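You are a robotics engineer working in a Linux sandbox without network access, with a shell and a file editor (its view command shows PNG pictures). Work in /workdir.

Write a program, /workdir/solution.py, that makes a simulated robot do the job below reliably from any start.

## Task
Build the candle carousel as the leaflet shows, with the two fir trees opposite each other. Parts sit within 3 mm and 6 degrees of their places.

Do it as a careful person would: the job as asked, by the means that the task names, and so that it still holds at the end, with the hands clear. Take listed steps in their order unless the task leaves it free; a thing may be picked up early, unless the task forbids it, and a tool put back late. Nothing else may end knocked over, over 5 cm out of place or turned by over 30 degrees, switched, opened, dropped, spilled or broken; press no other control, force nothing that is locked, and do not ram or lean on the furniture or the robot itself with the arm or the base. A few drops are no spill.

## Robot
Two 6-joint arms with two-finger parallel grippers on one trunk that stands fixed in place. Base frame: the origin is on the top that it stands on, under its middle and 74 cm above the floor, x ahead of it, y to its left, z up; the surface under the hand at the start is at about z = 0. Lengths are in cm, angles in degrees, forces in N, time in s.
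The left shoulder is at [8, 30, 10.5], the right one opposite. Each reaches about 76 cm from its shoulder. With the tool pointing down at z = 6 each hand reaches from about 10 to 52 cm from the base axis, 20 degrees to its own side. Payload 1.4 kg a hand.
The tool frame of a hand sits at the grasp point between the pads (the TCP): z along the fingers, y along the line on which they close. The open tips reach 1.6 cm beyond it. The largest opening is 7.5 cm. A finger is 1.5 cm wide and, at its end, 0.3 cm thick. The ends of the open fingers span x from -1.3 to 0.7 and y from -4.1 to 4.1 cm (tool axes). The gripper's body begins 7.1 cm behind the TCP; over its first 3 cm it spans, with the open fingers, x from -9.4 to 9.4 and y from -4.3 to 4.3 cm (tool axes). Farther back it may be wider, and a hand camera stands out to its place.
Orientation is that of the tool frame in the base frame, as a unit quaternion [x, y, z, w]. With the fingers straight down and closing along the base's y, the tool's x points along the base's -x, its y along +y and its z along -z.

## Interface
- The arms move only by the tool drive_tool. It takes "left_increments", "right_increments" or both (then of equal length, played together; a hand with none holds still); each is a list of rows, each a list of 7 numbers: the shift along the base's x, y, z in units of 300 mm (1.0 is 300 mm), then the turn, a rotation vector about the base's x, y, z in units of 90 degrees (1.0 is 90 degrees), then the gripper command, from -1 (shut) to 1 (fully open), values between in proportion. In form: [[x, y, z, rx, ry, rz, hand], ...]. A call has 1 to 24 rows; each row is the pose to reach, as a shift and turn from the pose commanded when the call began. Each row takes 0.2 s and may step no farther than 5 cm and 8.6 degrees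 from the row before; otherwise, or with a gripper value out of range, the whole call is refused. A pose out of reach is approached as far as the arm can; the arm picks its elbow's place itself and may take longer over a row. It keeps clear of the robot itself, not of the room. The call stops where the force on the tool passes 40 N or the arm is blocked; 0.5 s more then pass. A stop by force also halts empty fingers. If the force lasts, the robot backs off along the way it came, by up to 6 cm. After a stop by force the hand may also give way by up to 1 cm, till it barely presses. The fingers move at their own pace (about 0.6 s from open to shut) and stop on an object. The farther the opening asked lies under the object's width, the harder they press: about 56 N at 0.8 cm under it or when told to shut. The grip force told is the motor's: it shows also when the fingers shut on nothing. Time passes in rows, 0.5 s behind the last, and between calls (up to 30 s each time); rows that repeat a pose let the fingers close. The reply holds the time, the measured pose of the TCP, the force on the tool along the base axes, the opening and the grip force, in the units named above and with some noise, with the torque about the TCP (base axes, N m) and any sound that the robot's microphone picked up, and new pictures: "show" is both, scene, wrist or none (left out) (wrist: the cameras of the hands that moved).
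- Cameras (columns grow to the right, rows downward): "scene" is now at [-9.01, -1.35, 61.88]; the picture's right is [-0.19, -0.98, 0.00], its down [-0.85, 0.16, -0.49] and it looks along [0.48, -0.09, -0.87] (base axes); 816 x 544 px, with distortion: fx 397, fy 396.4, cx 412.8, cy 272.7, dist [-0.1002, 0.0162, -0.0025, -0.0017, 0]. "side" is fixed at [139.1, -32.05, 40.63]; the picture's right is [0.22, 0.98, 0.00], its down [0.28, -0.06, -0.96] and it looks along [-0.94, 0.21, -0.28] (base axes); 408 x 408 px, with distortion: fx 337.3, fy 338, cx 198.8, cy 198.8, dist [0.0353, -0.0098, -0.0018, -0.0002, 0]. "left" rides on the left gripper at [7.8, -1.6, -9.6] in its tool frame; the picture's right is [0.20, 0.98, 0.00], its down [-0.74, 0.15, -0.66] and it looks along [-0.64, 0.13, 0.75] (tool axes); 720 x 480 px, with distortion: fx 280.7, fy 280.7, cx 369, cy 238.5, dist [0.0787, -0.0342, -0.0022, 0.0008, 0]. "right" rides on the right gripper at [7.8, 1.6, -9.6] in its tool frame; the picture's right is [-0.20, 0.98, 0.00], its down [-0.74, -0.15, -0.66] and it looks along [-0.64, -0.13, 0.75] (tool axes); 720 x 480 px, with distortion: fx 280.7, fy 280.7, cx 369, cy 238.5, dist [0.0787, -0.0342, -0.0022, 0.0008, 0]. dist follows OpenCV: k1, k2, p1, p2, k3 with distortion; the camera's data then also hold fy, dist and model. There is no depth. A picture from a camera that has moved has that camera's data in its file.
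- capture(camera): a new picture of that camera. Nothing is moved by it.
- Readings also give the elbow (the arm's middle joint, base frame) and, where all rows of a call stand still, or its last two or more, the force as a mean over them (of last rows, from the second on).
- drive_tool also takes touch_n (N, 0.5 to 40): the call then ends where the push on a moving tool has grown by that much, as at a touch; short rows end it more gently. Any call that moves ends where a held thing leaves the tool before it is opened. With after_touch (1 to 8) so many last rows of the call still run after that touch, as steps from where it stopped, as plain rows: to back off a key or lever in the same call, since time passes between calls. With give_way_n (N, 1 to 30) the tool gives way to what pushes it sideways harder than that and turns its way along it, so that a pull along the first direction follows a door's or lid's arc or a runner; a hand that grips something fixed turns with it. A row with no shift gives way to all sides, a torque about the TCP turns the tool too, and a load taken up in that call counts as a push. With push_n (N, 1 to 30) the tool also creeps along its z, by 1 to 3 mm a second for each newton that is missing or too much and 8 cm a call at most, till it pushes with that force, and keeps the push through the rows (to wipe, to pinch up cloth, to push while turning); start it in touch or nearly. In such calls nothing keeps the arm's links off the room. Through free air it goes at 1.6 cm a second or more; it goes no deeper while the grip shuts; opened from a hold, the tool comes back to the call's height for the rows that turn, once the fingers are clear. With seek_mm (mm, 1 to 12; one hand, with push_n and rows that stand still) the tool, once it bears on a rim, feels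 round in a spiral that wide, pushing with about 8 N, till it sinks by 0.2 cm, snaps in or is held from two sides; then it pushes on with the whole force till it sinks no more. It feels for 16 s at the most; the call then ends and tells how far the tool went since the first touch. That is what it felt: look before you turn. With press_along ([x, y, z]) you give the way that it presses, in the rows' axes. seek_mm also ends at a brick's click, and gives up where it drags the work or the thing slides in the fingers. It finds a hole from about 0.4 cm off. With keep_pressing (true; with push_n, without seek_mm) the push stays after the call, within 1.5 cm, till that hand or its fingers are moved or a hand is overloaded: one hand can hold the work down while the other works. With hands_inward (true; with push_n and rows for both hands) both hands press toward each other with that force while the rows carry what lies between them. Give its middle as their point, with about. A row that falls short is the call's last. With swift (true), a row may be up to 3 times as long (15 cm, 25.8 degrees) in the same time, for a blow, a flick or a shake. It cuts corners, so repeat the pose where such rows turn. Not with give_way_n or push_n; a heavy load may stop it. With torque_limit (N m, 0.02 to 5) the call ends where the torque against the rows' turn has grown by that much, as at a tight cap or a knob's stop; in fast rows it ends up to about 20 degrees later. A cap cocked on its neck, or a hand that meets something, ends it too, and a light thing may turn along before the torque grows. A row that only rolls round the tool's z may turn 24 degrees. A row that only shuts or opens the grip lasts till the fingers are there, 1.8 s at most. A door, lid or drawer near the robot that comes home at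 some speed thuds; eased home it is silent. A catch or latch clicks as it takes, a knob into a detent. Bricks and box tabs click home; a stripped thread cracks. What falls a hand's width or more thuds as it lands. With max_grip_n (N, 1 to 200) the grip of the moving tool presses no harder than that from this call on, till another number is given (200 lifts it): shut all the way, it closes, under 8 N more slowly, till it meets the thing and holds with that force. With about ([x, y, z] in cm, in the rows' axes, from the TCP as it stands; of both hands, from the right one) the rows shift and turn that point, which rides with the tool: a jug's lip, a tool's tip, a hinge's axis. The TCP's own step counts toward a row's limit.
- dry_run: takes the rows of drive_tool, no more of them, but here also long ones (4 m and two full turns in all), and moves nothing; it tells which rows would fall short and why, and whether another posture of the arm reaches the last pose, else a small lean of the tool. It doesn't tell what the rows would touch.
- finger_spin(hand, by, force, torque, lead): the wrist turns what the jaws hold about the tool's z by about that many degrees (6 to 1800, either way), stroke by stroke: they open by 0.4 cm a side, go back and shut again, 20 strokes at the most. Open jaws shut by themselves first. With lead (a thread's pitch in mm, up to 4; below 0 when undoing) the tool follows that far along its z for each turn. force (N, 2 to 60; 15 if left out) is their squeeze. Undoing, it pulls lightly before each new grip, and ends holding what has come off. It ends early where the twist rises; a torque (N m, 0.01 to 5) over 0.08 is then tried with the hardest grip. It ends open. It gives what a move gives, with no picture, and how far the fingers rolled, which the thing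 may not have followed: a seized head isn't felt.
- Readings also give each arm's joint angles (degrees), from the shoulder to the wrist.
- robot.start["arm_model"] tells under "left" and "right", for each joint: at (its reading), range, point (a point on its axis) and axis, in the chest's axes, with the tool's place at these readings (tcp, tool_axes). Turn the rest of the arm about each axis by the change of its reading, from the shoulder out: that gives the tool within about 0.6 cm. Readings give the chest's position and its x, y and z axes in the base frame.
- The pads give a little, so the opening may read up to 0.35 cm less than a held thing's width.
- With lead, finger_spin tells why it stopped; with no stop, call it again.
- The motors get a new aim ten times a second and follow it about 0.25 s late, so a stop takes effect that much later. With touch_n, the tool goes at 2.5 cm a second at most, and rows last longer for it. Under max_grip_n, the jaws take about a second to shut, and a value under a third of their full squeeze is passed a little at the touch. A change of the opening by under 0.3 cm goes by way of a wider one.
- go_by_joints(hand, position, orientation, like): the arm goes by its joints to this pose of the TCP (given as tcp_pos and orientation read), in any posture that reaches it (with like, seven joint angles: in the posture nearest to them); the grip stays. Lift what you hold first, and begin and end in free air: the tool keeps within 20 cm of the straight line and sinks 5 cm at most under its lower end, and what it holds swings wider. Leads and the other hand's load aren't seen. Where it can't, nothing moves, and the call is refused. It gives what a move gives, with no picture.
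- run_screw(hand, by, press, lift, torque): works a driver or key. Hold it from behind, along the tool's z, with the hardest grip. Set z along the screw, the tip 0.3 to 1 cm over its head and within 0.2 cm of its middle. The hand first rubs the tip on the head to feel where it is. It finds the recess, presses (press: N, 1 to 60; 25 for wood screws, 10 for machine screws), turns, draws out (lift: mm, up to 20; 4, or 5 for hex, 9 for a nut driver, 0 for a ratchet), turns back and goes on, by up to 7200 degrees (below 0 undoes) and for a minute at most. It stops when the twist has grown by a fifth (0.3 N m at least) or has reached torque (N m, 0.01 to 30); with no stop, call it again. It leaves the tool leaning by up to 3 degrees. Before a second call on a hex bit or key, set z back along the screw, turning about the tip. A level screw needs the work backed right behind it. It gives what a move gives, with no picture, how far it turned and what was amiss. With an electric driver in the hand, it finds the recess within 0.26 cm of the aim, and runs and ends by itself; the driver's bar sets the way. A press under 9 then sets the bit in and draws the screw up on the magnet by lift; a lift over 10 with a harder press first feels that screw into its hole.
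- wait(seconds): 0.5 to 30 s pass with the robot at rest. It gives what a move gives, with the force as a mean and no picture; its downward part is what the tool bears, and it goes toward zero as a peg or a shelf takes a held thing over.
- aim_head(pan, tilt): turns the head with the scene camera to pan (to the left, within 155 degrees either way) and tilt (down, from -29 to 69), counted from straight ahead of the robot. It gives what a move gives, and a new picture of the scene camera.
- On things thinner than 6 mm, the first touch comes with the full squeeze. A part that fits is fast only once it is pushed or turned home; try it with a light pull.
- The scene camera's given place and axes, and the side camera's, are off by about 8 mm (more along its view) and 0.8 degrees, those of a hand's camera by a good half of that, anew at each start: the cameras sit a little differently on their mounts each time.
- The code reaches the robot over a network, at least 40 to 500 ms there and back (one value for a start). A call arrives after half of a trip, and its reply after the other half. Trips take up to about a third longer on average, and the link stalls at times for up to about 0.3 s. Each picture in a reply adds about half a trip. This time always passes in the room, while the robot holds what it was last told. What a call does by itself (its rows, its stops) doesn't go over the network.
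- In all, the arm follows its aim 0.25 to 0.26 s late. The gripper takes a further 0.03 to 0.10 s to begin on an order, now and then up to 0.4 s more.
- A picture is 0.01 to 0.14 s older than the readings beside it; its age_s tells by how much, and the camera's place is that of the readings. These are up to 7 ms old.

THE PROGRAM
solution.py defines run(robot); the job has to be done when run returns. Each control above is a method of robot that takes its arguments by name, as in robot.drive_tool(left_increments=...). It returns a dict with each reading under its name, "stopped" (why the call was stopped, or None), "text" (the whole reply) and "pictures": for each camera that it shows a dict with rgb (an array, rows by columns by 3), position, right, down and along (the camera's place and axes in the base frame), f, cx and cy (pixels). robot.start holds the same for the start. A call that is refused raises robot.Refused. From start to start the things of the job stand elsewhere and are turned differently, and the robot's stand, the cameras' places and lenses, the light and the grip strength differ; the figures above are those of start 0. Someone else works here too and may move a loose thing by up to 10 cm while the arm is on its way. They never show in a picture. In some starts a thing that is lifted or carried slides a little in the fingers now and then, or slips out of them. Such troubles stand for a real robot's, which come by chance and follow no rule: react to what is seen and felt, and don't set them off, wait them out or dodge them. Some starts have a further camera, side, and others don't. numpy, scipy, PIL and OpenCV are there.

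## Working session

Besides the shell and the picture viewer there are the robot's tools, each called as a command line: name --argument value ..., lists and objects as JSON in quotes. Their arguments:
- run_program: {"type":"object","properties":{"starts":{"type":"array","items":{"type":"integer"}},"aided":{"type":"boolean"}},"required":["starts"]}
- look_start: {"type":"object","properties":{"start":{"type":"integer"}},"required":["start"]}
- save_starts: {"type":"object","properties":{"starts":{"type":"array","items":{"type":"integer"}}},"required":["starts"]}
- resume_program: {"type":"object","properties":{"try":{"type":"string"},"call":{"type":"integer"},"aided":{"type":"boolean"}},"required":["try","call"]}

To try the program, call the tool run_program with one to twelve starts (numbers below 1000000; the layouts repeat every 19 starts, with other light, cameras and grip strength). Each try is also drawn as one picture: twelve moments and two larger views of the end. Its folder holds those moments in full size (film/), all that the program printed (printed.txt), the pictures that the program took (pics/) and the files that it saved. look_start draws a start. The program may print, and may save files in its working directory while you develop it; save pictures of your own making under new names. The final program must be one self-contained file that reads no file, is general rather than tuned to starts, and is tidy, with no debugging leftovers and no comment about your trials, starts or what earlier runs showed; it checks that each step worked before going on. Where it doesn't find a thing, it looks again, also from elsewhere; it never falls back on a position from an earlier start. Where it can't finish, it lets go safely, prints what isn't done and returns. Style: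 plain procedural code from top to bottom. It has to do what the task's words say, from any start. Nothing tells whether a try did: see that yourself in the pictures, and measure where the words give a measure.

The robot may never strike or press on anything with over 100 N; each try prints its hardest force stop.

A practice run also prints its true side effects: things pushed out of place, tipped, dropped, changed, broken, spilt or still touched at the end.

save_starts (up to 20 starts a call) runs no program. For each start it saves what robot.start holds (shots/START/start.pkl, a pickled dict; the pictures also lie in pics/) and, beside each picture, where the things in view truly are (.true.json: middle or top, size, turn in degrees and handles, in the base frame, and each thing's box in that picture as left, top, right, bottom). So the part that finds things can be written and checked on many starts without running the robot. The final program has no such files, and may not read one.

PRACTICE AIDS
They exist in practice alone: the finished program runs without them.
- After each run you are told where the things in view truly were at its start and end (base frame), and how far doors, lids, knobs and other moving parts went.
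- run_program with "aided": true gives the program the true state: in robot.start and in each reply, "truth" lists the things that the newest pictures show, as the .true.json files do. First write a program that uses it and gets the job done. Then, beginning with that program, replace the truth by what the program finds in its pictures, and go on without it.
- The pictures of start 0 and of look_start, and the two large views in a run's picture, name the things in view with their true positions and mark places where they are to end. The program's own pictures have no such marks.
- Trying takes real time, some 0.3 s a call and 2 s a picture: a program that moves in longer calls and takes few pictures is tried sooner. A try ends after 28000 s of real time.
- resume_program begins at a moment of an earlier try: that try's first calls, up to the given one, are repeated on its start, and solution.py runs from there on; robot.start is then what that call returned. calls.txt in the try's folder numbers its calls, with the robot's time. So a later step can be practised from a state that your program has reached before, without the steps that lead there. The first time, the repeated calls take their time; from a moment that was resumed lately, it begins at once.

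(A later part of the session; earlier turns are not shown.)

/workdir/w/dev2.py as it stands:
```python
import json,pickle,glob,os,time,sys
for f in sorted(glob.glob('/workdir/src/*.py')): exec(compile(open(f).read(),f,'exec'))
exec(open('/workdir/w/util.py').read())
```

```bash
cd /workdir; cat src/e_look.py
```

```text
# ---------------------------------------------------------------- looking

def named(job, name):
    return [thing for thing in job.things if thing.name == name]


def capture(job, camera, reply=None):
    """A view through a camera, which knows what the robot itself hides in it."""
    view = view_of((reply or job.robot.capture(camera=camera.name))["pictures"][camera.name], camera)
    view.hiders = [part for arm in job.arms for part in [arm.hand] + arm.fingers]
    balls = np.vstack([balls_now(arm) for arm in job.arms if arm.camera is not camera])
    view.balls = balls[balls[:, 3] > 0.75] + [0, 0, 0, 0.5 * (camera is job.head)]
    return view


def find_camera(job, arm, reply=None):
    """Find where the hand's camera sits, from the fingers in its picture."""
    edges = fit([capture(job, arm.camera, reply)], arm.fingers, [], [freedom(arm.camera, 0.45, 0.35)])
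    return min(support(edges, finger)[0] for finger in arm.fingers) > 0.5


def look(job, arms, freedoms=()):
    """Take pictures with these hands, and fit the hands' poses and the freedoms to them."""
    views, hands = [capture(job, arm.camera) for arm in arms], [hand_freedom(arm) for arm in arms]
    targets = [t for t in job.things if t.name == "mat" or min(length(place(t) - place(v.camera)) for v in views) < 55]
    all_edges = fit(views, targets, job.things, hands + list(freedoms))
    for arm, free, edges in zip(arms, hands, all_edges):
        if edges.found.sum() > max(60, 0.3 * edges.weight.sum()):
            learn_errors(arm, arm.q, arm.hand.T, free)
        arm.hand.T = true_pose(arm, arm.q)
    return all_edges


def on_the_mat(thing, shift=0.2, turn=3):
    return freedom(thing, (shift, shift, 0), (0, 0, turn * (thing.name in PERIODS)))


def find_turn(views, thing, things):
    """Turn a thing about its axis, with all that it carries, to where the views show most of its edges."""
    start, riders = thing.T, [t for t in things if rides_on(t, thing)]
    steps = (90 if len(riders) > 1 else PERIODS[thing.name]) // 6

    def found(angle):
        thing.T = start @ about_z(angle)
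        return sum(edges.found.sum() - 0.3 * edges.weight.sum() for edges in measure(views, riders, things))
    angle = max(3 * np.arange(-steps, steps + 1), key=lambda angle: found(angle) - 0.02 * abs(angle))
    thing.T = start @ about_z(angle)
    return angle


def grid_round(T, half_length, half_width, step):
    x, y = np.meshgrid(np.arange(-half_length, half_length, step), np.arange(-half_width, half_width, step))
    return apply(T, np.c_[x.ravel(), y.ravel(), 0 * x.ravel()])


def candidates(views, sought, places, known, count):
    """The group as it might stand at the places: its things fitted to the views, and the share of their edges found."""
    name, found = sought.things[0].name, []
    turns = np.arange(0, PERIODS[name], 8) if name in ("crossbar", "vane", "rack") else 0
    for T in likely_poses(views, sought, places, turns, count):
        first = node(name, FORMS[name], None, T)
        things = [first] + [node(t.name, t.form, first, t.T) for t in sought.things[1:]]
        edges = fit(views, things, known + things, [on_the_mat(first, 0.5, 5)])
        if name == "base":
            find_turn(views, first, known + things)
            edges = fit(views, things, known + things, [on_the_mat(first)])
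        found.append(Record(things=things, share=support(edges, *things)[0]))
    return found


def best_candidate(views, sought, found):
    """The candidate whose colours and edges fit best, if they fit at all."""
    if not found:
        return []
    merits = likeness(views, sought, np.array([c.things[0].T for c in found])) + [c.share for c in found]
    return found[merits.argmax()].things if merits.max() > 0.75 else []


# ---------------------------------------------------------------- the first survey

def felt_seen(view):
    """The points of the largest patch of felt in a view, or None."""
    fits = COLOUR_FIT[:, colour_code(view.rgb)]
    felt = cv2.morphologyEx(((fits[FELT] > 0.6) & (view.rgb.mean(2) > 35)).astype(np.uint8), cv2.MORPH_OPEN, np.ones((3, 3)))
    _, labels, stats, _ = cv2.connectedComponentsWithStats(cv2.dilate(felt, np.ones((7, 7))))
    if len(stats) < 2 or stats[1:, 4].max() < 5000:
        return None
    rays, eye = rays_of(view, np.argwhere(felt & (labels == 1 + stats[1:, 4].argmax()))[::3, ::-1]), place(view.camera)
    return eye + rays * ((MAT_TOP - eye[2]) / rays[:, 2:])


def aim_head(job, pan, tilt):
    reply = job.robot.aim_head(pan=float(pan), tilt=float(np.clip(tilt, -29, 69)))
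    job.head.T = camera_pose(reply["pictures"]["scene"])
    return capture(job, job.head, reply)


def find_mat(job):
    """Turn the head to the mat and fit both to its outline. Returns that view."""
    for pan, tilt in ((0, 55), (40, 55), (-40, 55), (0, 35), (80, 55), (-80, 55)):
        felt = felt_seen(aim_head(job, pan, tilt))
        if felt is None:
            continue
        sight = (felt.min(0) + felt.max(0)) / 2 - place(job.head)
        view = aim_head(job, bearing(sight), bearing([length(sight[:2]), -sight[2]]))
        centre, size, angle = cv2.minAreaRect(felt_seen(view)[:, :2].astype(np.float32))
        mat = node("mat", FORMS["mat"], None, about_z(angle + 90 * (size[1] > size[0]), (*centre, MAT_TOP)))
        for shift in (1.5, 0.3):
            edges = fit([view], [mat], [mat], [on_the_mat(mat, shift, shift), freedom(job.head, 0.8, 0.7)])
        if support(edges, mat)[0] > 0.3:
            job.things = [mat]
            return view
    raise Trouble("the mat is not to be seen")


def find_kit(job, views):
    """Find what is still missing of the kit. Tells whether it is complete."""
    mat = job.things[0]
    places = grid_round(mat.T, *(mat.form.high[:2] - 0.8), 0.8)
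    for view in views:
        weigh_colours(view, job.things[1:])
    for sought, count in KIT:
        missing = count - len(named(job, sought.things[0].name))
        found = candidates(views, sought, places, job.things, 3 + 3 * missing) if missing else []
        for _ in range(missing):
            things = best_candidate(views, sought, found)
            job.things += things
            for thing in things:
                attach(thing, None)
                found = [c for c in found if length(middle(c.things[-1]) - middle(thing)) > 1.5]
            for view in views:
                blank_out(view, things)
    return all(len(named(job, sought.things[0].name)) == count for sought, count in KIT)


def find_leaflet(job, views):
    """The leaflet's board stands beside the mat and faces it; the arms have to keep clear of it."""
    mat, sought = job.things[0], ALONE["leaflet"]
    places = grid_round(mat.T, *(mat.form.high[:2] + 25), 1.0) * [1, 1, 0]
    places = places[distance_to(mat, places) > 0.5]
    to_mat = apply(mat.T, np.clip(apply(inverse(mat.T), places), mat.form.low, mat.form.high)) - places
    for view in views:
        weigh_print(view, job.things[1:])
    rough = likely_poses(views, sought, places, bearing(to_mat.T)[:, None] + np.arange(-24, 25, 4), 8)
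    poses = np.array([likely_poses(views, sought, grid_round(T, 2.4, 2.4, 0.4), bearing(T[:, 0]) + np.arange(-5, 6), 1)[0] for T in rough])
    merits = likeness(views, sought, poses) * len(views)
    if merits.max() > 0.9:
        job.fixtures.append(node("leaflet", FORMS["leaflet"], None, poses[merits.argmax()]))
    return merits.max() > 0.9


def snapshot(job, arm, T, earlier):
    """Look with a hand from the pose T, and keep the view as it is for later. The earlier views no longer
    count for a thing that has been moved meanwhile."""
    travel(job, arm, T)
    for thing in check_places(job):
        for view in earlier:
            view.outdated.append(thing)
    view, hand = look(job, [arm])[0].view, node("hand then", None, None, arm.hand.T)
    view.camera = node("camera then", None, hand, arm.camera.T)
    view.hiders = [node("hider", part.form, hand, inverse(hand.T) @ world(part)) for part in view.hiders]
    view.arm, view.q = arm, arm.q
    return view


def draw_map(job, scene, shots):
    """Fit all things and all views to each other, and learn the arms' errors anew from that."""
    for name in ("turntable", "hub"):
        find_turn(shots, named(job, name)[0], job.things)
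    for shift in (0.3, 0.1):
        hands = [freedom(view.camera.parent, shift, 1.5 * shift) for view in shots]
        things = [on_the_mat(thing, shift, 0.3 if thing.name == "mat" else 3) for thing in job.things]
        fit([scene] + shots, job.things, job.things, things + hands + [freedom(job.head, shift, shift)])
    for arm in job.arms:
        arm.sightings = []
    for view, free in zip(shots, hands):
        learn_errors(view.arm, view.q, free.node.T, free)
    take_reading(job, job.reply)


def view_pose(arm, spot, turn, distance, height):
    """The hand's pose whose camera sees the spot just clear of the fingers, from so far and so high."""
    heading = heading_to(arm, spot) + turn
    T = tool_pose((0, 0, 0), heading, 66 - np.degrees(np.arctan2(height, distance)))
    return pose(spot + about_z(heading)[:3, :3] @ [-distance, 0, height] - apply(T, arm.camera.T[:3, 3])) @ T


def survey(job):
    """Raise the hands, then find the mat, the kit and the leaflet with the head and from several places of the hands."""
    for arm in job.arms:
        seen = find_camera(job, arm, job.robot.start)
        arm.rest = tool_pose(place(arm.hand) * [1, 1, 0] + [0, 0, REST_HEIGHT], heading_to(arm, place(arm.hand)), 35)
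        slide(job, arm, arm.rest, step=2)
        if not seen:
            find_camera(job, arm)
    views = [find_mat(job)]
    find_kit(job, views)
    for arm in job.arms:
        turn = heading_to(arm, place(job.things[0])) - heading_to(arm, place(arm.hand))
        views.append(snapshot(job, arm, swung_round(arm, arm.rest, turn), views))
    complete, leaflet = find_kit(job, views), find_leaflet(job, views)
    for arm in job.arms:
        near = [place(t) for t in job.things[1:] if length(place(t) - arm.points[0]) < length(place(t) - other(job, arm).points[0])]
        for spot, turns in ((np.median(near or [place(job.things[0])], axis=0), (0, 20, -20)), (place(job.things[1]), (25, -25, 0))):
            poses = [view_pose(arm, spot, turn, distance, height) for turn in turns for height in (15, 20, 25) for distance in (22, 16)]
            for T in poses:
                if room_at(arm, [T], hand_balls(arm, OPEN), obstacles(job, arm)) > 2.5:
                    views.append(snapshot(job, arm, T, views))
                    break
    if not leaflet:
        find_leaflet(job, views)
    if not (complete or any(find_kit(job, [view]) for view in views[1:])):
        raise Trouble("parts of the kit are not to be seen")
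    draw_map(job, views[0], views[1:])


# ---------------------------------------------------------------- things that have been moved

def find_again(job, thing, views, reach):
    """Seek a thing within reach of where it was. Tells whether it was found."""
    known, sought = [t for t in job.things if not rides_on(t, thing)], ALONE[thing.name]
    for view in views:
        weigh_colours(view, known[1:])
    places = grid_round(pose((*place(thing)[:2], MAT_TOP)), reach, reach, 0.6)
    found = best_candidate(views, sought, candidates(views, sought, places[distance_to(known[0], places) < 3], known, 6))
    if found:
        period = PERIODS.get(thing.name, 360)
        turn = bearing(world(thing)[:, 0]) - bearing(found[0].T[:, 0])
        attach(thing, None, found[0].T @ about_z(turn - wrap(turn, period) * (thing.name in ("base", "crossbar", "vane"))))
    return bool(found)


def is_missing(all_edges, thing):
    share, expected = support(all_edges, thing)
    return expected > 10 and share < 0.25


def go_to_rest(job):
    for arm in job.arms:
        if length(place(arm.hand) - arm.rest[:3, 3]) > 2:
            travel(job, arm, arm.rest)


def seek(job, thing, views):
    """Find a thing that is not where it was; if these views don't show it, look again with the arms out of the way."""
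    if find_again(job, thing, views, 12):
        return
    go_to_rest(job)
    if not find_again(job, thing, [capture(job, job.head)], 25):
        raise Trouble(f"the {thing.name} is not to be seen")


def check_places(job):
    """See with the head whether all that stands loose is still where it was. Returns what has moved."""
    loose = [t for t in job.things if t.parent is None and (t.name in GRIPS or t.name == "base")]
    view, before = capture(job, job.head), [place(thing) for thing in loose]
    edges = measure([view], loose, job.things)
    for thing in loose:
        if is_missing(edges, thing):
            seek(job, thing, [view])
    return [thing for thing, at in zip(loose, before) if length(place(thing) - at) > 0.6]
```

```bash
cd /workdir; cat src/f_plan.py src/g_work.py
```

```text
# ---------------------------------------------------------------- planning a grip and a view

# The point of the pads that is put on a part's grip point.
PAD = np.array([0.2, 0, 0.9])


def grip(height, width, pitches, force=25, lift=2.0, spread=0.8):
    """How high a part is gripped, its width there, the hand's pitches, and how far it is lifted to come free."""
    return Record(height=height, width=width, pitches=pitches, force=force, lift=lift, opening=width + 2 * spread)


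GRIPS = dict(
    turntable=grip(7.5, 1.5, (55, 60), force=35, lift=3.0),
    tree=grip(1.45, 2.44, (48, 44, 52), spread=0.6),
    snowman=grip(1.45, 2.38, (48, 44, 52), spread=0.6),
    toadstool=grip(1.45, 2.5, (48, 44, 52), spread=0.6),
    candle=grip(4.0, 1.4, (35, 25, 45, 52)),
    pillar=grip(7.5, 1.5, (35, 45, 25, 55)),
    crossbar=grip(1.0, 2.4, (45, 40, 35, 50), force=35, spread=0.7),
    hub=grip(3.55, 1.58, (35, 45, 52), force=35),
    vane=grip(1.95, 1.16, (40, 44, 48, 52, 35), force=45, spread=0.6, lift=1.5),
)
NOT_ROUND = ("crossbar", "vane")
# A vane far away is gripped farther along its stem, and the fingers swing it about its peg: (cm, degrees).
VANE_HOLDS = [(1.0, 0), (1.0, 12), (1.0, 24), (1.5, 24), (1.5, 35), (2.1, 35), (2.1, 45), (2.8, 35), (2.8, 45)]
# The height and the width at which the turntable and the hub are gripped to be turned.
TURN_GRIPS = dict(turntable=(8.4, 1.5), hub=(4.45, 1.58))
PLENTY = 1.6


def grip_pose(point, heading, pitch):
    return tool_pose(point, heading, pitch) @ pose(-PAD)


def drawn_back(T):
    return raised(backed(T, 2.5), 1.5)


def seat_pose(seat):
    return pose(apply(world(seat.carrier), seat.T[:3, 3]), world(seat.square_to)[:3, :3] @ seat.T[:3, :3])


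def hand_over(seat, hold, heading, height):
    """The hand's pose, about this heading, that has a part held in the pose hold so high over the seat."""
    S, hand = seat_pose(seat) @ pose((0, 0, height)), inverse(hold)
    turn = heading + 90 - bearing(S[:, 0]) - bearing(hand[:, 1])
    if seat.name in NOT_ROUND:
        turn -= wrap(turn, PERIODS[seat.name])
    return S @ about_z(turn) @ hand


def headings(arm, name, T):
    """The headings from which the arm might grip a part that is at T, the most natural first."""
    straight = heading_to(arm, T[:3, 3])
    if name in NOT_ROUND:
        return [straight + wrap(bearing(T[:, 0]) + 180 - straight, PERIODS[name])]
    return straight + np.array([0, 12, -12, 24, -24, 36, -36, 48, -48, 60, -60])


def room_at(arm, poses, in_hand, around):
    """The arm's least clearance in these tool poses, where the fingers need less; far below zero if one is out of reach."""
    least, fingers = 3.0, 2 * len(FINGER_BALLS)
    for T in poses:
        q = joints_for(arm, T)
        if q is None:
            return -9.0
        least = min(least, 2.5 * clearance(moved_balls(T, in_hand[:fingers]), around), room_in(arm, q, in_hand[fingers:], around),
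                    np.abs(q[:, None] - arm.limits).min() / 10)
    return least


def without_other_arm(job, arm, but=None):
    return obstacles(job, arm, but)[0], np.array([[0, 0, -99.0, 0]])


def best_of(options):
    """Of (room, choice) pairs in order of preference: the first with plenty of room, or else about the roomiest."""
    best = (-99, None)
    for rank, (room, choice) in enumerate(options):
        best = max(best, (min(room, PLENTY) - 0.02 * rank, choice), key=lambda option: option[0])
        if room >= PLENTY:
            break
    return best


def grasp(plan, swung=False):
    """The hand's pose for taking the part where it now stands, or once the fingers have swung it."""
    W = world(plan.part)
    heading = headings(plan.arm, plan.part.name, W)[0] + plan.turn
    return grip_pose(apply(W @ about_z(plan.swing * swung), plan.at), heading, plan.pitch)


def ways_to_take(job, arm, part, pitch):
    """Plans for taking the part with this arm and pitch, each with the room that it has."""
    how, around = GRIPS[part.name], without_other_arm(job, arm, part)
    options = np.array(headings(arm, part.name, world(part)))
    holds = [(0, 0, turn) for turn in options - options[0]]
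    if part.name == "crossbar":
        holds = [(along, 0, 0) for along in (0, 2, -2, 4, -4)]
    if part.name == "vane":
        side = np.sign(heading_to(arm, place(part)) - options[0])
        holds = [(along, side * swing, side * swing) for along, swing in VANE_HOLDS]
    for along, swing, turn in holds:
        plan = Record(arm=arm, part=part, pitch=pitch, at=np.array([along, 0, how.height]), swing=swing, turn=turn,
                      opening=how.opening + 0.06 * abs(swing))
        poses = [grasp(plan), drawn_back(grasp(plan)), grasp(plan, True), raised(grasp(plan, True), how.lift)]
        yield room_at(arm, poses, hand_balls(arm, plan.opening), around), plan


def ways_to_set(job, plan, seat):
    """Headings for setting the part at its seat, each with the room that it has."""
    arm, hold = plan.arm, inverse(grasp(plan, True)) @ world(plan.part) @ about_z(plan.swing)
    in_hand, around = hand_balls(arm, GRIPS[plan.part.name].opening), without_other_arm(job, arm, plan.part)
    for heading in headings(arm, plan.part.name, seat_pose(seat)):
        G = hand_over(seat, hold, heading, 0)
        yield room_at(arm, [G, drawn_back(G), raised(G, (seat.first or seat).top + 1.3)], in_hand, around), heading


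def plan_carry(job, arm, part, seat=None):
    """Choose pitch and headings for taking the part with this arm and, if a seat is given, for setting it there.
    A long reach counts against a plan, and so do its earlier failures."""
    plans = []
    for pitch in GRIPS[part.name].pitches:
        take_room, plan = best_of(ways_to_take(job, arm, part, pitch))
        set_room, plan.put = best_of(ways_to_set(job, plan, seat)) if seat and take_room > 0 else (take_room, None)
        plan.seat, plan.room = seat, min(take_room, set_room)
        plan.merit = (plan.room + 0.2 * (take_room + set_room) - 0.02 * len(plans) - 0.4 * job.failed.count((part, arm, pitch))
                      - 0.005 * length(place(part) - arm.points[0]))
        plans.append(plan)
    return best_plan(plans)


def best_plan(plans):
    return max(plans, key=lambda plan: plan.merit)


def busy_space(job, arm, poses):
    """The obstacles for the other arm while this one goes from where it is through the poses."""
    postures = [q for q in [arm.q] + [joints_for(arm, T) for T in poses] if q is not None]
    return obstacles(job, arm)[0], np.vstack([arm_balls(arm, q, hand_balls(arm, arm.opening + 2.5, held(arm))) for q in postures])


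def watch(job, arm, spot, poses):
    """Bring this hand's camera where it sees the spot from the side while the other hand is in those poses."""
    worker, ghost = other(job, arm), node("ghost", PALM, None, poses[0])
    around = busy_space(job, worker, poses)
    hiding = around[0] + [ghost] + [node("ghost", finger.form, ghost, finger.T) for finger in worker.fingers]
    first_sight = unit((spot - apply(poses[0], worker.camera.T[:3, 3])) * [1, 1, 0])

    def merit(T):
        C = T @ arm.camera.T
        sight, local = spot - C[:3, 3], apply(inverse(C), spot)
        aside = unit(np.cross(sight, UP))
        rays = sight + np.array([aside * a + UP * b - unit(sight) * 1.5 for a in (-1, 0, 1) for b in (-0.6, 0.2, 1)])
        own = [node("own", finger.form, None, T @ pose((0, sign * OPEN / 2, 0))) for finger, sign in zip(arm.fingers, (1, -1))]
        seen = np.mean(cast(hiding + own, C[:3, 3], unit(rays))[0] > length(rays) - 0.3)
        framed = abs(local[0]) < 0.6 * local[2] and -0.6 * local[2] < local[1] < 0.1 * local[2]
        return framed * (2 * seen + abs(aside @ first_sight)) - length(sight) / 30 + 0.15 * (T is arm.hand.T)

    options = [view_pose(arm, spot, turn, distance, height)
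               for turn in (0, 15, -15, 30, -30, 45, -45) for distance in (17, 21, 26, 32) for height in (2, 5, 9)]
    ranked = sorted([arm.hand.T] + options, key=merit, reverse=True)
    T = next((T for T in ranked if room_at(arm, [T], hand_balls(arm, OPEN), around) > 1.8), arm.hand.T)
    if T is not arm.hand.T or arm.opening < OPEN:
        travel(job, arm, T, OPEN)


def make_way(job, arm, poses):
    """Send the other arm to rest, or farther out, if it is in the way of these poses."""
    idle = other(job, arm)
    in_hand, around = hand_balls(idle, OPEN), busy_space(job, arm, poses)
    if clearance(balls_now(idle), ([], around[1])) < 1.5:
        outward = np.sign(idle.points[0, 1] - arm.points[0, 1])
        asides = [swung_round(idle, raised(idle.rest, up), outward * turn) for turn, up in ((0, 0), (0, 10), (20, 10), (35, 10))]
        travel(job, idle, best_of((room_at(idle, [T], in_hand, around), T) for T in asides)[1])


# ---------------------------------------------------------------- taking a part

def in_the_hand(arm, shift, turn):
    """A held part slides along the pads and turns about the line between them more than otherwise."""
    return freedom(arm.load, (shift, shift / 4, shift), (turn / 3, turn, turn / 3), inverse(arm.load.T))


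def play_of(thing, turn=3):
    """How a thing may have moved, with those under it: the base slides, the turntable and the hub turn and lean."""
    if thing.name == "mat":
        return []
    if thing.name == "base":
        return [on_the_mat(thing, 0.05, 0.2)]
    if thing.parent is None:
        return [on_the_mat(thing, 0.25)]
    if thing.name in TURN_GRIPS:
        return play_of(thing.parent) + [freedom(thing, 0.02, (0.5, 0.5, turn), pose((0, 0, 1)))]
    return play_of(thing.parent) + [freedom(thing, (0.1, 0.1, 0.3), 2)]


def look_at(job, arms, thing, more=()):
    """Look at a thing that may have turned about its axis by any angle."""
    edges = look(job, arms, play_of(thing) + list(more))
    if thing.name in TURN_GRIPS and abs(find_turn([e.view for e in edges], thing, job.things)) > 0:
        edges = look(job, arms, play_of(thing) + list(more))
    return edges


def come_near(job, plan):
    """Bring the hand over the part and see that it is still there. Tells whether the plan still holds."""
    arm, part, near = plan.arm, plan.part, drawn_back(grasp(plan))
    make_way(job, arm, [grasp(plan), near])
    stand_offs = [raised(backed(near, back), up) for back, up in ((3, 5), (0, 7), (6, 3), (0, 4), (3, 1), (0, 0))]
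    in_hand, around = hand_balls(arm, plan.opening), obstacles(job, arm)
    travel(job, arm, best_of((room_at(arm, [T], in_hand, around), T) for T in stand_offs)[1], plan.opening)
    if check_places(job):
        return False
    for closer in (True, False):
        edges = look_at(job, [arm], part)
        if is_missing(edges, part):
            seek(job, part, [edges[0].view])
            return False
        if closer:
            travel(job, arm, drawn_back(grasp(plan)))
    return True


def take(job, plan):
    """From just before it, grip the part and lift it free."""
    arm, part, how = plan.arm, plan.part, GRIPS[plan.part.name]
    for within in (0.12, 0.08, 0.08):
        settle(job, arm, grasp(plan), within, tries=2)
        look(job, [arm], play_of(part))
        miss = twist_between(arm.hand.T, grasp(plan))[:3] @ arm.hand.T[:3, :3]
        if abs(miss[1]) < 0.14 and length(miss) < 0.22:
            break
    if plan.swing:
        settle(job, arm, grasp(plan, True), 0.1, tries=2)
    set_fingers(job, arm, 0, max_grip_n=how.force)
    if abs(arm.gap + 0.1 - how.width) > 0.45:
        raise Trouble(f"the fingers did not close on the {part.name}")
    W, lift = world(part) @ about_z(plan.swing), how.lift + 0.4
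    plan.origin = seat_on(part.name, job.things[0], (0, 0, 0), lift - 1)
    plan.origin.T, plan.heading = inverse(job.things[0].T) @ W, bearing(arm.hand.T[:, 1]) - 90
    attach(part, arm.hand, W)
    part.T[1, 3] -= apply(part.T, plan.at)[1]
    arm.load = part
    slide(job, arm, raised(arm.hand.T, lift))
    look_at_load(job, arm, [arm], [])


def look_at_load(job, arm, arms, freedoms):
    """Find how the part lies in the fingers, also if it has slid a long way."""
    for shift, turn in ((0.25, 3), (0.8, 12)):
        if arm.gap < GRIPS[arm.load.name].width / 3:
            raise Trouble(f"the {arm.load.name} has slipped out")
        edges = look(job, arms, freedoms + [in_the_hand(arm, shift, turn)])
        if support(edges, arm.load)[0] > 0.4:
            break
    return edges


# ---------------------------------------------------------------- setting a part in

def seat_on(name, carrier, at, top, turn=0.0, square_to=None, first=None):
    """A place for a part's origin on its carrier; top is how far it slides in to get there. A part may
    have to be threaded on to another seat first."""
    return Record(name=name, carrier=carrier, T=about_z(turn, at), top=top, square_to=square_to or carrier, first=first, part=None)


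def goes_round(seat):
    return seat.carrier.name in TURN_GRIPS and seat.T[:2, 3].any()


def aim(plan, seat, height):
    return hand_over(seat, plan.part.T, plan.put, height)


def off_seat(part, seat):
    """How far a part is beside its seat and over it (cm), and how much it is turned from it (degrees)."""
    M = inverse(seat_pose(seat)) @ world(part)
    turn = wrap(bearing(M[:, 0]), PERIODS[part.name]) * (part.name in NOT_ROUND) if part.name in PERIODS else 0
    return Record(beside=length(M[:2, 3]), over=M[2, 3], angle=np.hypot(lean(M), turn))


def line_up(job, plan, seat):
    """Look and correct till the part hangs just over its seat."""
    for _ in range(5):
        off = off_seat(plan.part, seat)
        if off.beside < 0.1 and off.angle < 1.5 and seat.top < off.over < seat.top + 0.6:
            return
        settle(job, plan.arm, aim(plan, seat, seat.top + 0.3))
        look(job, job.arms, play_of(seat.carrier) + [in_the_hand(plan.arm, 0.12, 1.5)])


def press(job, plan, seat, height, wiggle=0.0):
    """Send the part to this height over its seat, straight or round a small circle. Tells how high it stays."""
    T = aim(plan, seat, height)
    if wiggle:
        follow(job, plan.arm, [pose((*p, 0)) @ T for p in circle(wiggle, range(0, 420, 60))] + [T])
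    else:
        slide(job, plan.arm, T, step=0.3)
    return off_seat(plan.part, seat).over


def press_home(job, plan, seat):
    """Lower the part in short steps, so that it never presses hard, and wiggle it where it sticks."""
    height = min(off_seat(plan.part, seat).over, seat.top + 0.1)
    for _ in range(5):
        target = max(height - 0.65, -0.5)
        reached = press(job, plan, seat, target)
        if reached > max(height - 0.35, 0.12):
            reached = press(job, plan, seat, target, 0.17)
        if reached > height - 0.35 or (reached < 0.12 and target < -0.25):
            return
        height = reached


def insert(job, plan, seat):
    """Bring the part on to its seat, and see that it got there. Tells whether it is at least well in."""
    for attempt in range(7):
        off = off_seat(plan.part, seat)
        if off.over > seat.top - 0.3 or off.beside > 0.35 or attempt % 3 == 2:
            if off.over < seat.top + 0.2:
                slide(job, plan.arm, raised(plan.arm.hand.T, seat.top + 0.4 - off.over))
            line_up(job, plan, seat)
        press_home(job, plan, seat)
        look(job, job.arms, play_of(seat.carrier) + [in_the_hand(plan.arm, 0.15, 2)])
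        off = off_seat(plan.part, seat)
        if off.beside < 0.35 and off.over < (0.18 if attempt < 3 else seat.top - 0.45):
            return True
    return False


def let_go(job, plan, seat):
    """Ease the push, open the fingers and draw the hand back."""
    arm, part = plan.arm, plan.part
    slide(job, arm, raised(arm.hand.T, -0.15))
    set_fingers(job, arm, GRIPS[part.name].opening)
    arm.load = None
    attach(part, None if seat.carrier.name == "mat" else seat.carrier)
    slide(job, arm, drawn_back(arm.hand.T))


def set_in(job, plan, seat):
    """Carry the part to its seat, with the other hand's camera watching, and leave it there."""
    arm, first = plan.arm, seat.first or seat
    for _ in range(3):
        over = aim(plan, first, first.top + 1.3)
        poses = [aim(plan, seat, seat.top), aim(plan, seat, 0), over, drawn_back(aim(plan, seat, 0))]
        make_way(job, arm, poses)
        travel(job, arm, over)
        watch(job, other(job, arm), apply(seat_pose(first), (0, 0, first.top)), poses)
        if not check_places(job):
            break
    edges = look_at_load(job, arm, job.arms, play_of(first.carrier))
    if goes_round(seat) and find_turn([e.view for e in edges], seat.carrier, job.things):
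        look(job, job.arms, play_of(seat.carrier))
    for stage in [seat.first] * bool(seat.first) + [seat]:
        if not insert(job, plan, stage):
            raise Trouble(f"the {plan.part.name} does not go in")
    let_go(job, plan, seat)


def sits(job, part, seat):
    """Look whether a part is on its seat."""
    edges = look(job, job.arms, play_of(seat.carrier) + [freedom(part, (0.1, 0.1, 0.3), 2)])
    off = off_seat(part, seat)
    return not is_missing(edges, part) and np.hypot(off.beside, off.over) < 0.27 and off.angle < 5.5


def turn_carrier(job, carrier, angle):
    """Grip the turntable or the hub at its axis, swing the hand round with it and let go."""
    height, width = TURN_GRIPS[carrier.name]

    def swing(heading, pitch, count):
        return [grip_pose(apply(world(carrier), (0, 0, height)), heading + a, pitch) for a in np.linspace(0, angle, count)]

    def options():
        for arm in sorted(job.arms, key=lambda arm: length(place(carrier) - arm.points[0])):
            for pitch in (45, 55, 35):
                for shift in (0, 15, -15):
                    heading = heading_to(arm, place(carrier)) + shift - angle / 2
                    poses = [T for G in swing(heading, pitch, 3) for T in (G, backed(G, 3))]
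                    yield room_at(arm, poses, hand_balls(arm, width + 1.3), without_other_arm(job, arm, carrier)), (arm, heading, pitch, poses)

    room, (arm, heading, pitch, poses) = best_of(options())
    if room < 0:
        raise Trouble(f"no room to turn the {carrier.name}")
    make_way(job, arm, poses)
    travel(job, arm, poses[1], width + 1.3)
    watch(job, other(job, arm), apply(world(carrier), (0, 0, DISC_TOP)), poses)
    look(job, job.arms, play_of(carrier))
    settle(job, arm, swing(heading, pitch, 1)[0], 0.08)
    set_fingers(job, arm, 0, max_grip_n=15)
    if abs(arm.gap + 0.1 - width) > 0.45:
        raise Trouble(f"the fingers did not close on the {carrier.name}")
    follow(job, arm, swing(heading, pitch, 2 + int(abs(angle) / 4))[1:])
    carrier.T = carrier.T @ about_z(angle)
    set_fingers(job, arm, width + 1.3)
    slide(job, arm, backed(arm.hand.T, 3))
    look_at(job, job.arms, carrier)
```

```bash
cd /workdir; cat src/h_main.py; cat w/harness.py; cat mk; cat w/rep.py
```

```text
# ---------------------------------------------------------------- the job

def steps_of(job):
    """The seats of the leaflet's steps, in its order."""
    base, turntable, hub = (named(job, name)[0] for name in ("base", "turntable", "hub"))
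    spindle = seat_on("crossbar", turntable, (0, 0, 16.45), 0.65, square_to=base)
    return [
        [seat_on("turntable", base, (0, 0, 2.41), 1.68)],
        [seat_on(name, turntable, (*peg, DISC_TOP), 0.72) for name, peg in zip(("tree", "snowman", "tree", "toadstool"), PEGS)],
        [seat_on("candle", base, (*cup, 2.38), 1.45) for cup in CUPS],
        [seat_on("pillar", base, (*socket, 2.58), 1.2) for socket in SOCKETS],
        [seat_on("crossbar", base, (0, 0, 15.3), 1.2, first=spindle)],
        [seat_on("hub", turntable, (0, 0, 15.57), 1.5)],
        [seat_on("vane", hub, (*circle(2.15, [turn])[0], 1.6), 0.94, turn) for turn in range(0, 360, 60)],
    ]


def waiting_parts(job, name):
    """The parts of this kind that have no seat yet, the nearest to an arm first."""
    parts = [part for part in named(job, name) if not any(seat.part is part for step in job.steps for seat in step)]
    return sorted(parts, key=lambda part: min(length(place(part) - arm.points[0]) for arm in job.arms))


def turn_toward(arm, seat):
    """The angle by which a seat's carrier has to be turned for the seat to face the arm."""
    centre = place(seat.carrier)
    return wrap(heading_to(arm, centre) + 180 - bearing(seat_pose(seat)[:3, 3] - centre))


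def choose(job, seats):
    """The plan for filling one of these seats next: the hardest one, or one that is soon turned to face an arm."""
    if goes_round(seats[0]):
        plans = {(arm, name): plan_carry(job, arm, waiting_parts(job, name)[0]) for arm in job.arms for name in {s.name for s in seats}}
        arm, seat = max(((arm, seat) for arm in job.arms for seat in seats),
                        key=lambda pair: plans[pair[0], pair[1].name].merit - abs(turn_toward(*pair)) / 150)
        for _ in range(3):
            if abs(turn_toward(arm, seat)) > 22:
                turn_carrier(job, seat.carrier, np.clip(turn_toward(arm, seat), -95, 95))
        return plan_carry(job, arm, plans[arm, seat.name].part, seat)
    parts = waiting_parts(job, seats[0].name)
    hardest = min((best_plan(plan_carry(job, arm, parts[0], seat) for arm in job.arms) for seat in seats), key=lambda plan: plan.merit)
    return best_plan([hardest] + [plan_carry(job, arm, part, hardest.seat) for arm in job.arms for part in parts[1:]])


def recover(job, plan):
    """After a step that failed: put back what is still held, free the hands, and find what got away."""
    for arm in job.arms:
        part = arm.load
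        if part and arm.gap > GRIPS[part.name].width / 3:
            plan.put = plan.heading
            slide(job, arm, raised(arm.hand.T, 2))
            set_in(job, plan, plan.origin)
        elif arm.opening == 0:
            arm.load = None
            set_fingers(job, arm, min(OPEN, arm.gap + 2))
            slide(job, arm, drawn_back(arm.hand.T))
            if part:
                attach(part, None)
                seek(job, part, [capture(job, job.head)])


def fill_a_seat(job, seats):
    """Fill one of these seats, with several tries."""
    for _ in range(6):
        plan = None
        try:
            plan = choose(job, seats)
            seat = plan.seat
            if plan.room < 0.2:
                raise Trouble(f"no room to carry the {plan.part.name}")
            if not come_near(job, plan):
                continue
            take(job, plan)
            set_in(job, plan, seat)
            if sits(job, plan.part, seat):
                seat.part = plan.part
                return
            raise Trouble(f"the {plan.part.name} does not sit right")
        except Trouble as trouble:
            print("Trying again:", trouble)
            job.failed += [(plan.part, plan.arm, plan.pitch)] if plan else []
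            recover(job, plan)
    raise Trouble(f"no {seats[0].name} could be set in")


def build(job):
    for step in job.steps:
        while any(seat.part is None for seat in step):
            fill_a_seat(job, [seat for seat in step if seat.part is None])


def begin(robot):
    job = Record(robot=robot, things=[], fixtures=[node("post", FORMS["post"])], head=node("scene"), steps=[], failed=[],
                 arms=[make_arm(robot.start, side) for side in ("left", "right")])
    take_reading(job, robot.start)
    return job


def run(robot):
    job = begin(robot)
    try:
        survey(job)
        job.steps = steps_of(job)
        build(job)
        go_to_rest(job)
        print("The carousel is built.")
    except Trouble as trouble:
        print("Not finished:", trouble)

exec(open('/workdir/w/util.py').read())
LOGF=open('log.txt','a');DEV=Record(calls=0,truth=None,last=None,seen={},job=None,t0=time.time())
def log(*a): print(f'[{DEV.calls}]',*a,file=LOGF,flush=True)
class Spy:
    def __init__(s,r): s._r=r;s.start=r.start;s.Refused=r.Refused
    def __getattr__(s,n):
        f=getattr(s._r,n)
        def g(**k):
            r=f(**k);DEV.calls+=1;DEV.last=r
            if r.get('truth'): DEV.truth=r['truth']
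            if r.get('stopped') or 'out of reach' in r['text'] or 'sound' in r['text']: log('STOPPED',n,r.get('stopped'),[l for l in r['text'].split('\n') if not l.startswith(('left_','right_','chest','head','time','left joints','right joints'))])
            return r
        return g
def truth_of(name):
    return ' '.join(f"<{t['centre']} {t['yaw']:.0f} t{t['tilt']} {t['foot_top_z']}>" for t in DEV.truth or [] if name in t['name'] and (len([u for u in DEV.truth if name in u['name']])<2 or t['foot_top_z'][0]>1.2))
def deg(t): return t*np.repeat([1,57.3],3)
def off(part,seat): o=off_seat(part,seat);return f'b{o.beside:.2f} z{o.over:.2f} a{o.angle:.1f}'
def wrap_fn(name):
    def d(f): g=globals()[name];globals()[name]=lambda *a,**k:f(g,*a,**k)
    return d
@wrap_fn('look')
def _(g,job,arms,freedoms=()):
    before=[x.hand.T.copy() for x in arms];F=[f.node.T.copy() for f in freedoms];E=g(job,arms,freedoms);tag=sys._getframe(2).f_code.co_name
    for x,B,e in zip(arms,before,E):
        draw(e.view,E,f'v{DEV.calls:03d}{x.side[0]}.jpg',box=(0,0,720,400),flip=True)
        log('look',tag,x.side,'found',int(e.found.sum()),'of',int(e.weight.sum()),'moved',deg(twist_between(B,x.hand.T)),'rest',deg(x.last_miss))
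    if freedoms: log(' ',tag,*[f"{f.node.name[:5]}{deg(twist_between(T,f.node.T)).round(2)[[0,1,2]]}{np.degrees(length(twist_between(T,f.node.T)[3:])):.1f} s{support(E,f.node)[0]:.2f}/{support(E,f.node)[1]:.0f}" for f,T in list(zip(freedoms,F))[-2:]])
    return E
@wrap_fn('press')
def _(g,job,plan,seat,h,w=0):
    b=off(plan.part,seat);r=g(job,plan,seat,h,w);log('press',b,'>',round(h,2),'w'*bool(w),'>',off(plan.part,seat),job.reply[plan.arm.side+'_contact_force']);return r
@wrap_fn('choose')
def _(g,job,seats):
    p=g(job,seats);s=p.seat;log('PLAN',p.part.name,place(p.part)[:2].round(1),p.arm.side,'pitch',p.pitch,'turn',round(p.turn),'at',p.at[0],'put',round(p.put or 0),'room',round(p.room,2),'seat',seat_pose(s)[:2,3].round(1));return p
@wrap_fn('set_fingers')
def _(g,job,arm,o,**k):
    g(job,arm,o,**k)
    if o==0: log('shut',arm.side,arm.gap,job.reply[arm.side+'_grasp_force'])
@wrap_fn('sits')
def _(g,job,part,seat):
    r=g(job,part,seat);log('SITS' if r else 'NOT SITTING',part.name,off(part,seat),truth_of(part.name),'t',job.reply['time_s'],'real',round(time.time()-DEV.t0));return r
@wrap_fn('turn_carrier')
def _(g,job,c,a):
    y=bearing(world(c)[:,0]);t=truth_of(c.name);g(job,c,a);log('TURNED',c.name,round(a),round(wrap(bearing(world(c)[:,0])-y)),t,truth_of(c.name))
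@wrap_fn('find_again')
def _(g,job,t,views,reach):
    p=place(t);r=g(job,t,views,reach);log('FIND AGAIN',t.name,[v.camera.name for v in views],r,p.round(1),place(t).round(1),truth_of(t.name));return r
@wrap_fn('measure')
def _(g,views,targets,things):
    E=g(views,targets,things)
    if sys._getframe(2).f_code.co_name=='check_places':
        S=sorted((round(support(E,t)[0],2),round(support(E,t)[1]),t.name) for t in targets if support(E,t)[1]>10);log('check',S[:2])
        if S and S[0][0]<.3: draw(views[0],E,f'v{DEV.calls:03d}s.jpg')
    return E
@wrap_fn('recover')
def _(g,job,plan):
    log('TROUBLE',sys.exc_info()[1]);g(job,plan)
@wrap_fn('fill_a_seat')
def _(g,job,seats):
    DEV.job=job;checkpoint(job);g(job,seats)
@wrap_fn('draw_map')
def _(g,job,scene,shots):
    def err(tag):
        TR=true_layout();G=TR[1].T@about_z(180*(abs(wrap(bearing(job.things[1].T[:3,0])-135))>90))@inverse(job.things[1].T)
        log(tag,job.things[1].T[:2,3],' '.join(f"{t.name[:4]} {min(length(u.T[:2,3]-(G@t.T)[:2,3]) for u in TR if u.name==t.name):.2f}" for t in job.things if 'ring' not in t.name),[(f.T[:2,3],round(bearing(f.T[:,0]))) for f in job.fixtures[1:]])
    err('MAP0');g(job,scene,shots);err('MAP');A=job.things+job.fixtures[1:]
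    for k,v in enumerate([scene]+shots): draw(v,measure([v],A,A),f'm{k}.jpg',flip=k>0)
@wrap_fn('plan_path')
def _(g,job,arm,goal,gap):
    try: return g(job,arm,goal,gap)
    except Trouble:
        around,in_hand=obstacles(job,arm),hand_balls(arm,max(gap,arm.gap),held(arm))
        for q in(arm.q,goal):
            B=arm_balls(arm,q,in_hand);T=true_pose(arm,q)
            log('NOPATH',arm.side,q.round(),T[:3,3],[(t.name,round(c,2)) for t in around[0] for c in[(distance_to(t,B[:,:3])-B[:,3]).min()] if c<2],'other',round(clearance(B,([],around[1])),2))
        raise
Record.__reduce__=lambda s:(SimpleNamespace,(),s.__dict__)
class Unp(pickle.Unpickler):
    def find_class(s,m,n): return Record if n=='SimpleNamespace' else super().find_class(m,n)
def checkpoint(job):
    r=job.robot;job.robot=None;rep=job.reply;job.reply=None;pickle.dump((job,DEV.calls),open(f'ck{DEV.calls}.pkl','wb'));job.robot=r;job.reply=rep;log('CHECKPOINT')
def restore(robot,path):
    job,DEV.calls=Unp(open(path if path[0]=='/' else '/workdir/runs/'+path,'rb')).load();job.robot=robot
    for t in job.things+job.fixtures: t.form=FORMS.get(t.name,t.form)
    for new,old in zip(sum(steps_of(job),[]),sum(job.steps,[])): old.__dict__.update({k:v for k,v in new.__dict__.items() if k!='part'})
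    if 'left_tcp_pos' in robot.start: take_reading(job,robot.start)
    else: job.reply=dict(time_s=0)
    return job
_run=run
def run(robot):
    import traceback
    try: globals().get('run_',_run)(Spy(robot))
    except Exception as e: log('CRASH',traceback.format_exc()[-1800:].replace('\n','\n[%d]'%DEV.calls));print('CRASH',repr(e)[:200])
#!/bin/bash
cd /workdir; cat src/*.py w/harness.py "$@" > solution.py
# offline access to a run's pictures
exec(open('/workdir/w/dev2.py').read());exec(open('/workdir/w/why.py').read())
def pics_of(run):
    calls=[l.split() for l in open(f'/workdir/runs/{run}/calls.txt')];ids=[int(c[0]) for c in calls if c[-1] in('capture','aim_head')]
    F=sorted((f for f in glob.glob(f'/workdir/runs/{run}/pics/*.png') if not os.path.basename(f).startswith('000')),key=lambda f:int(os.path.basename(f).split('_')[0]))
    return dict(zip(ids[len(ids)-len(F):],F))
def crop(run,call,cx,cy,w,h,sc):
    a=cv2.imread(pics_of(run)[call])[::-1,::-1];a=a[cy-h//2:cy+h//2,cx-w//2:cx+w//2]
    a=cv2.resize((255*(a/255)**.7).astype(np.uint8),None,fx=sc,fy=sc,interpolation=cv2.INTER_CUBIC);cv2.putText(a,str(call),(3,14),0,.5,(0,255,255));return a
def load_job(run,ck):
    job=Unp(open(f'/workdir/runs/{run}/ck{ck}.pkl','rb')).load()[0];job.P=pics_of(run);job.run=run
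    for t in job.things: t.form=FORMS[t.name]
    return job
MOUNT={}
def views_at(job,calls,gaps={}):
    pics=[loadpic(job.P[c]) for c in calls];sides=[job.P[c].split('_')[-1][:-4] for c in calls];V=[]
    if not MOUNT:
        st=pickle.load(open('/workdir/shots/3/start.pkl','rb'))
        for s in('left','right'): MOUNT[s]=inverse(read_pose(st,s))@camera_pose(st['pictures'][s])
    for p,s in zip(pics,sides):
        arm=job.arms[s=='right'];T=camera_pose(p)@inverse(MOUNT[s]);q=arm.home.copy();q[0]+=wrap(heading_to(arm,T[:3,3])-heading_to(arm,arm.tool[:3,3]))*arm.axes[0,2];q[3]-=30
        arm.q=solve_joints(arm,T,q,False);arm.hand.T=true_pose(arm,arm.q);arm.gap=gaps.get(s,7.5)
        for f,k in zip(arm.fingers,(1,-1)): f.T=pose((0,k*arm.gap/2,0))
    return [capture(job,job.arms[s=='right'].camera,dict(pictures={s:p})) for p,s in zip(pics,sides)],[job.arms[s=='right'] for s in sides]
```

```bash
cd /workdir; ls runs/021_start3 | head -30; ls runs/021_start3/*.pkl; w/lg runs/021_start3 522 760 | cut -c1-220 | head -120; cat w/lg
```

```text
calls.txt
ck107.pkl
ck143.pkl
ck195.pkl
ck22.pkl
ck242.pkl
ck275.pkl
ck308.pkl
ck338.pkl
ck373.pkl
ck405.pkl
ck441.pkl
ck491.pkl
ck522.pkl
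ck605.pkl
ck61.pkl
ck775.pkl
film
film.png
log.txt
m0.jpg
m1.jpg
m2.jpg
m3.jpg
m4.jpg
m5.jpg
m6.jpg
pics
printed.txt
solution.py
runs/021_start3/ck107.pkl
runs/021_start3/ck143.pkl
runs/021_start3/ck195.pkl
runs/021_start3/ck22.pkl
runs/021_start3/ck242.pkl
runs/021_start3/ck275.pkl
runs/021_start3/ck308.pkl
runs/021_start3/ck338.pkl
runs/021_start3/ck373.pkl
runs/021_start3/ck405.pkl
runs/021_start3/ck441.pkl
runs/021_start3/ck491.pkl
runs/021_start3/ck522.pkl
runs/021_start3/ck605.pkl
runs/021_start3/ck61.pkl
runs/021_start3/ck775.pkl
#!/bin/bash
# lg RUNDIR [from] [to]: compact log
python3 - "$@" <<'P'
import sys,re
d=sys.argv[1];a=int(sys.argv[2]) if len(sys.argv)>2 else 13;b=int(sys.argv[3]) if len(sys.argv)>3 else 9999;looks=len(sys.argv)>4
for l in open(f'/workdir/runs/{d}/log.txt'):
    m=re.match(r'\[(\d+)\]',l)
    if not m or not a<=int(m[1])<=b or (' look ' in l and not looks) or 'CHECKP' in l: continue
    l=re.sub(r'np\.float64|array','',l);l=re.sub(r'(\d\.\d\d)\d+',r'\1',l);l=re.sub(r'\b0\.(\d)',r'.\1',l);l=re.sub(r' +',' ',l).replace('[ ','[').replace(' ]',']').replace(', ',' ')
    print(l.rstrip()[:190])
PTraceback (most recent call last):
  File "<stdin>", line 3, in <module>
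FileNotFoundError: [Errno 2] No such file or directory: '/workdir/runs/runs/021_start3/log.txt'
```

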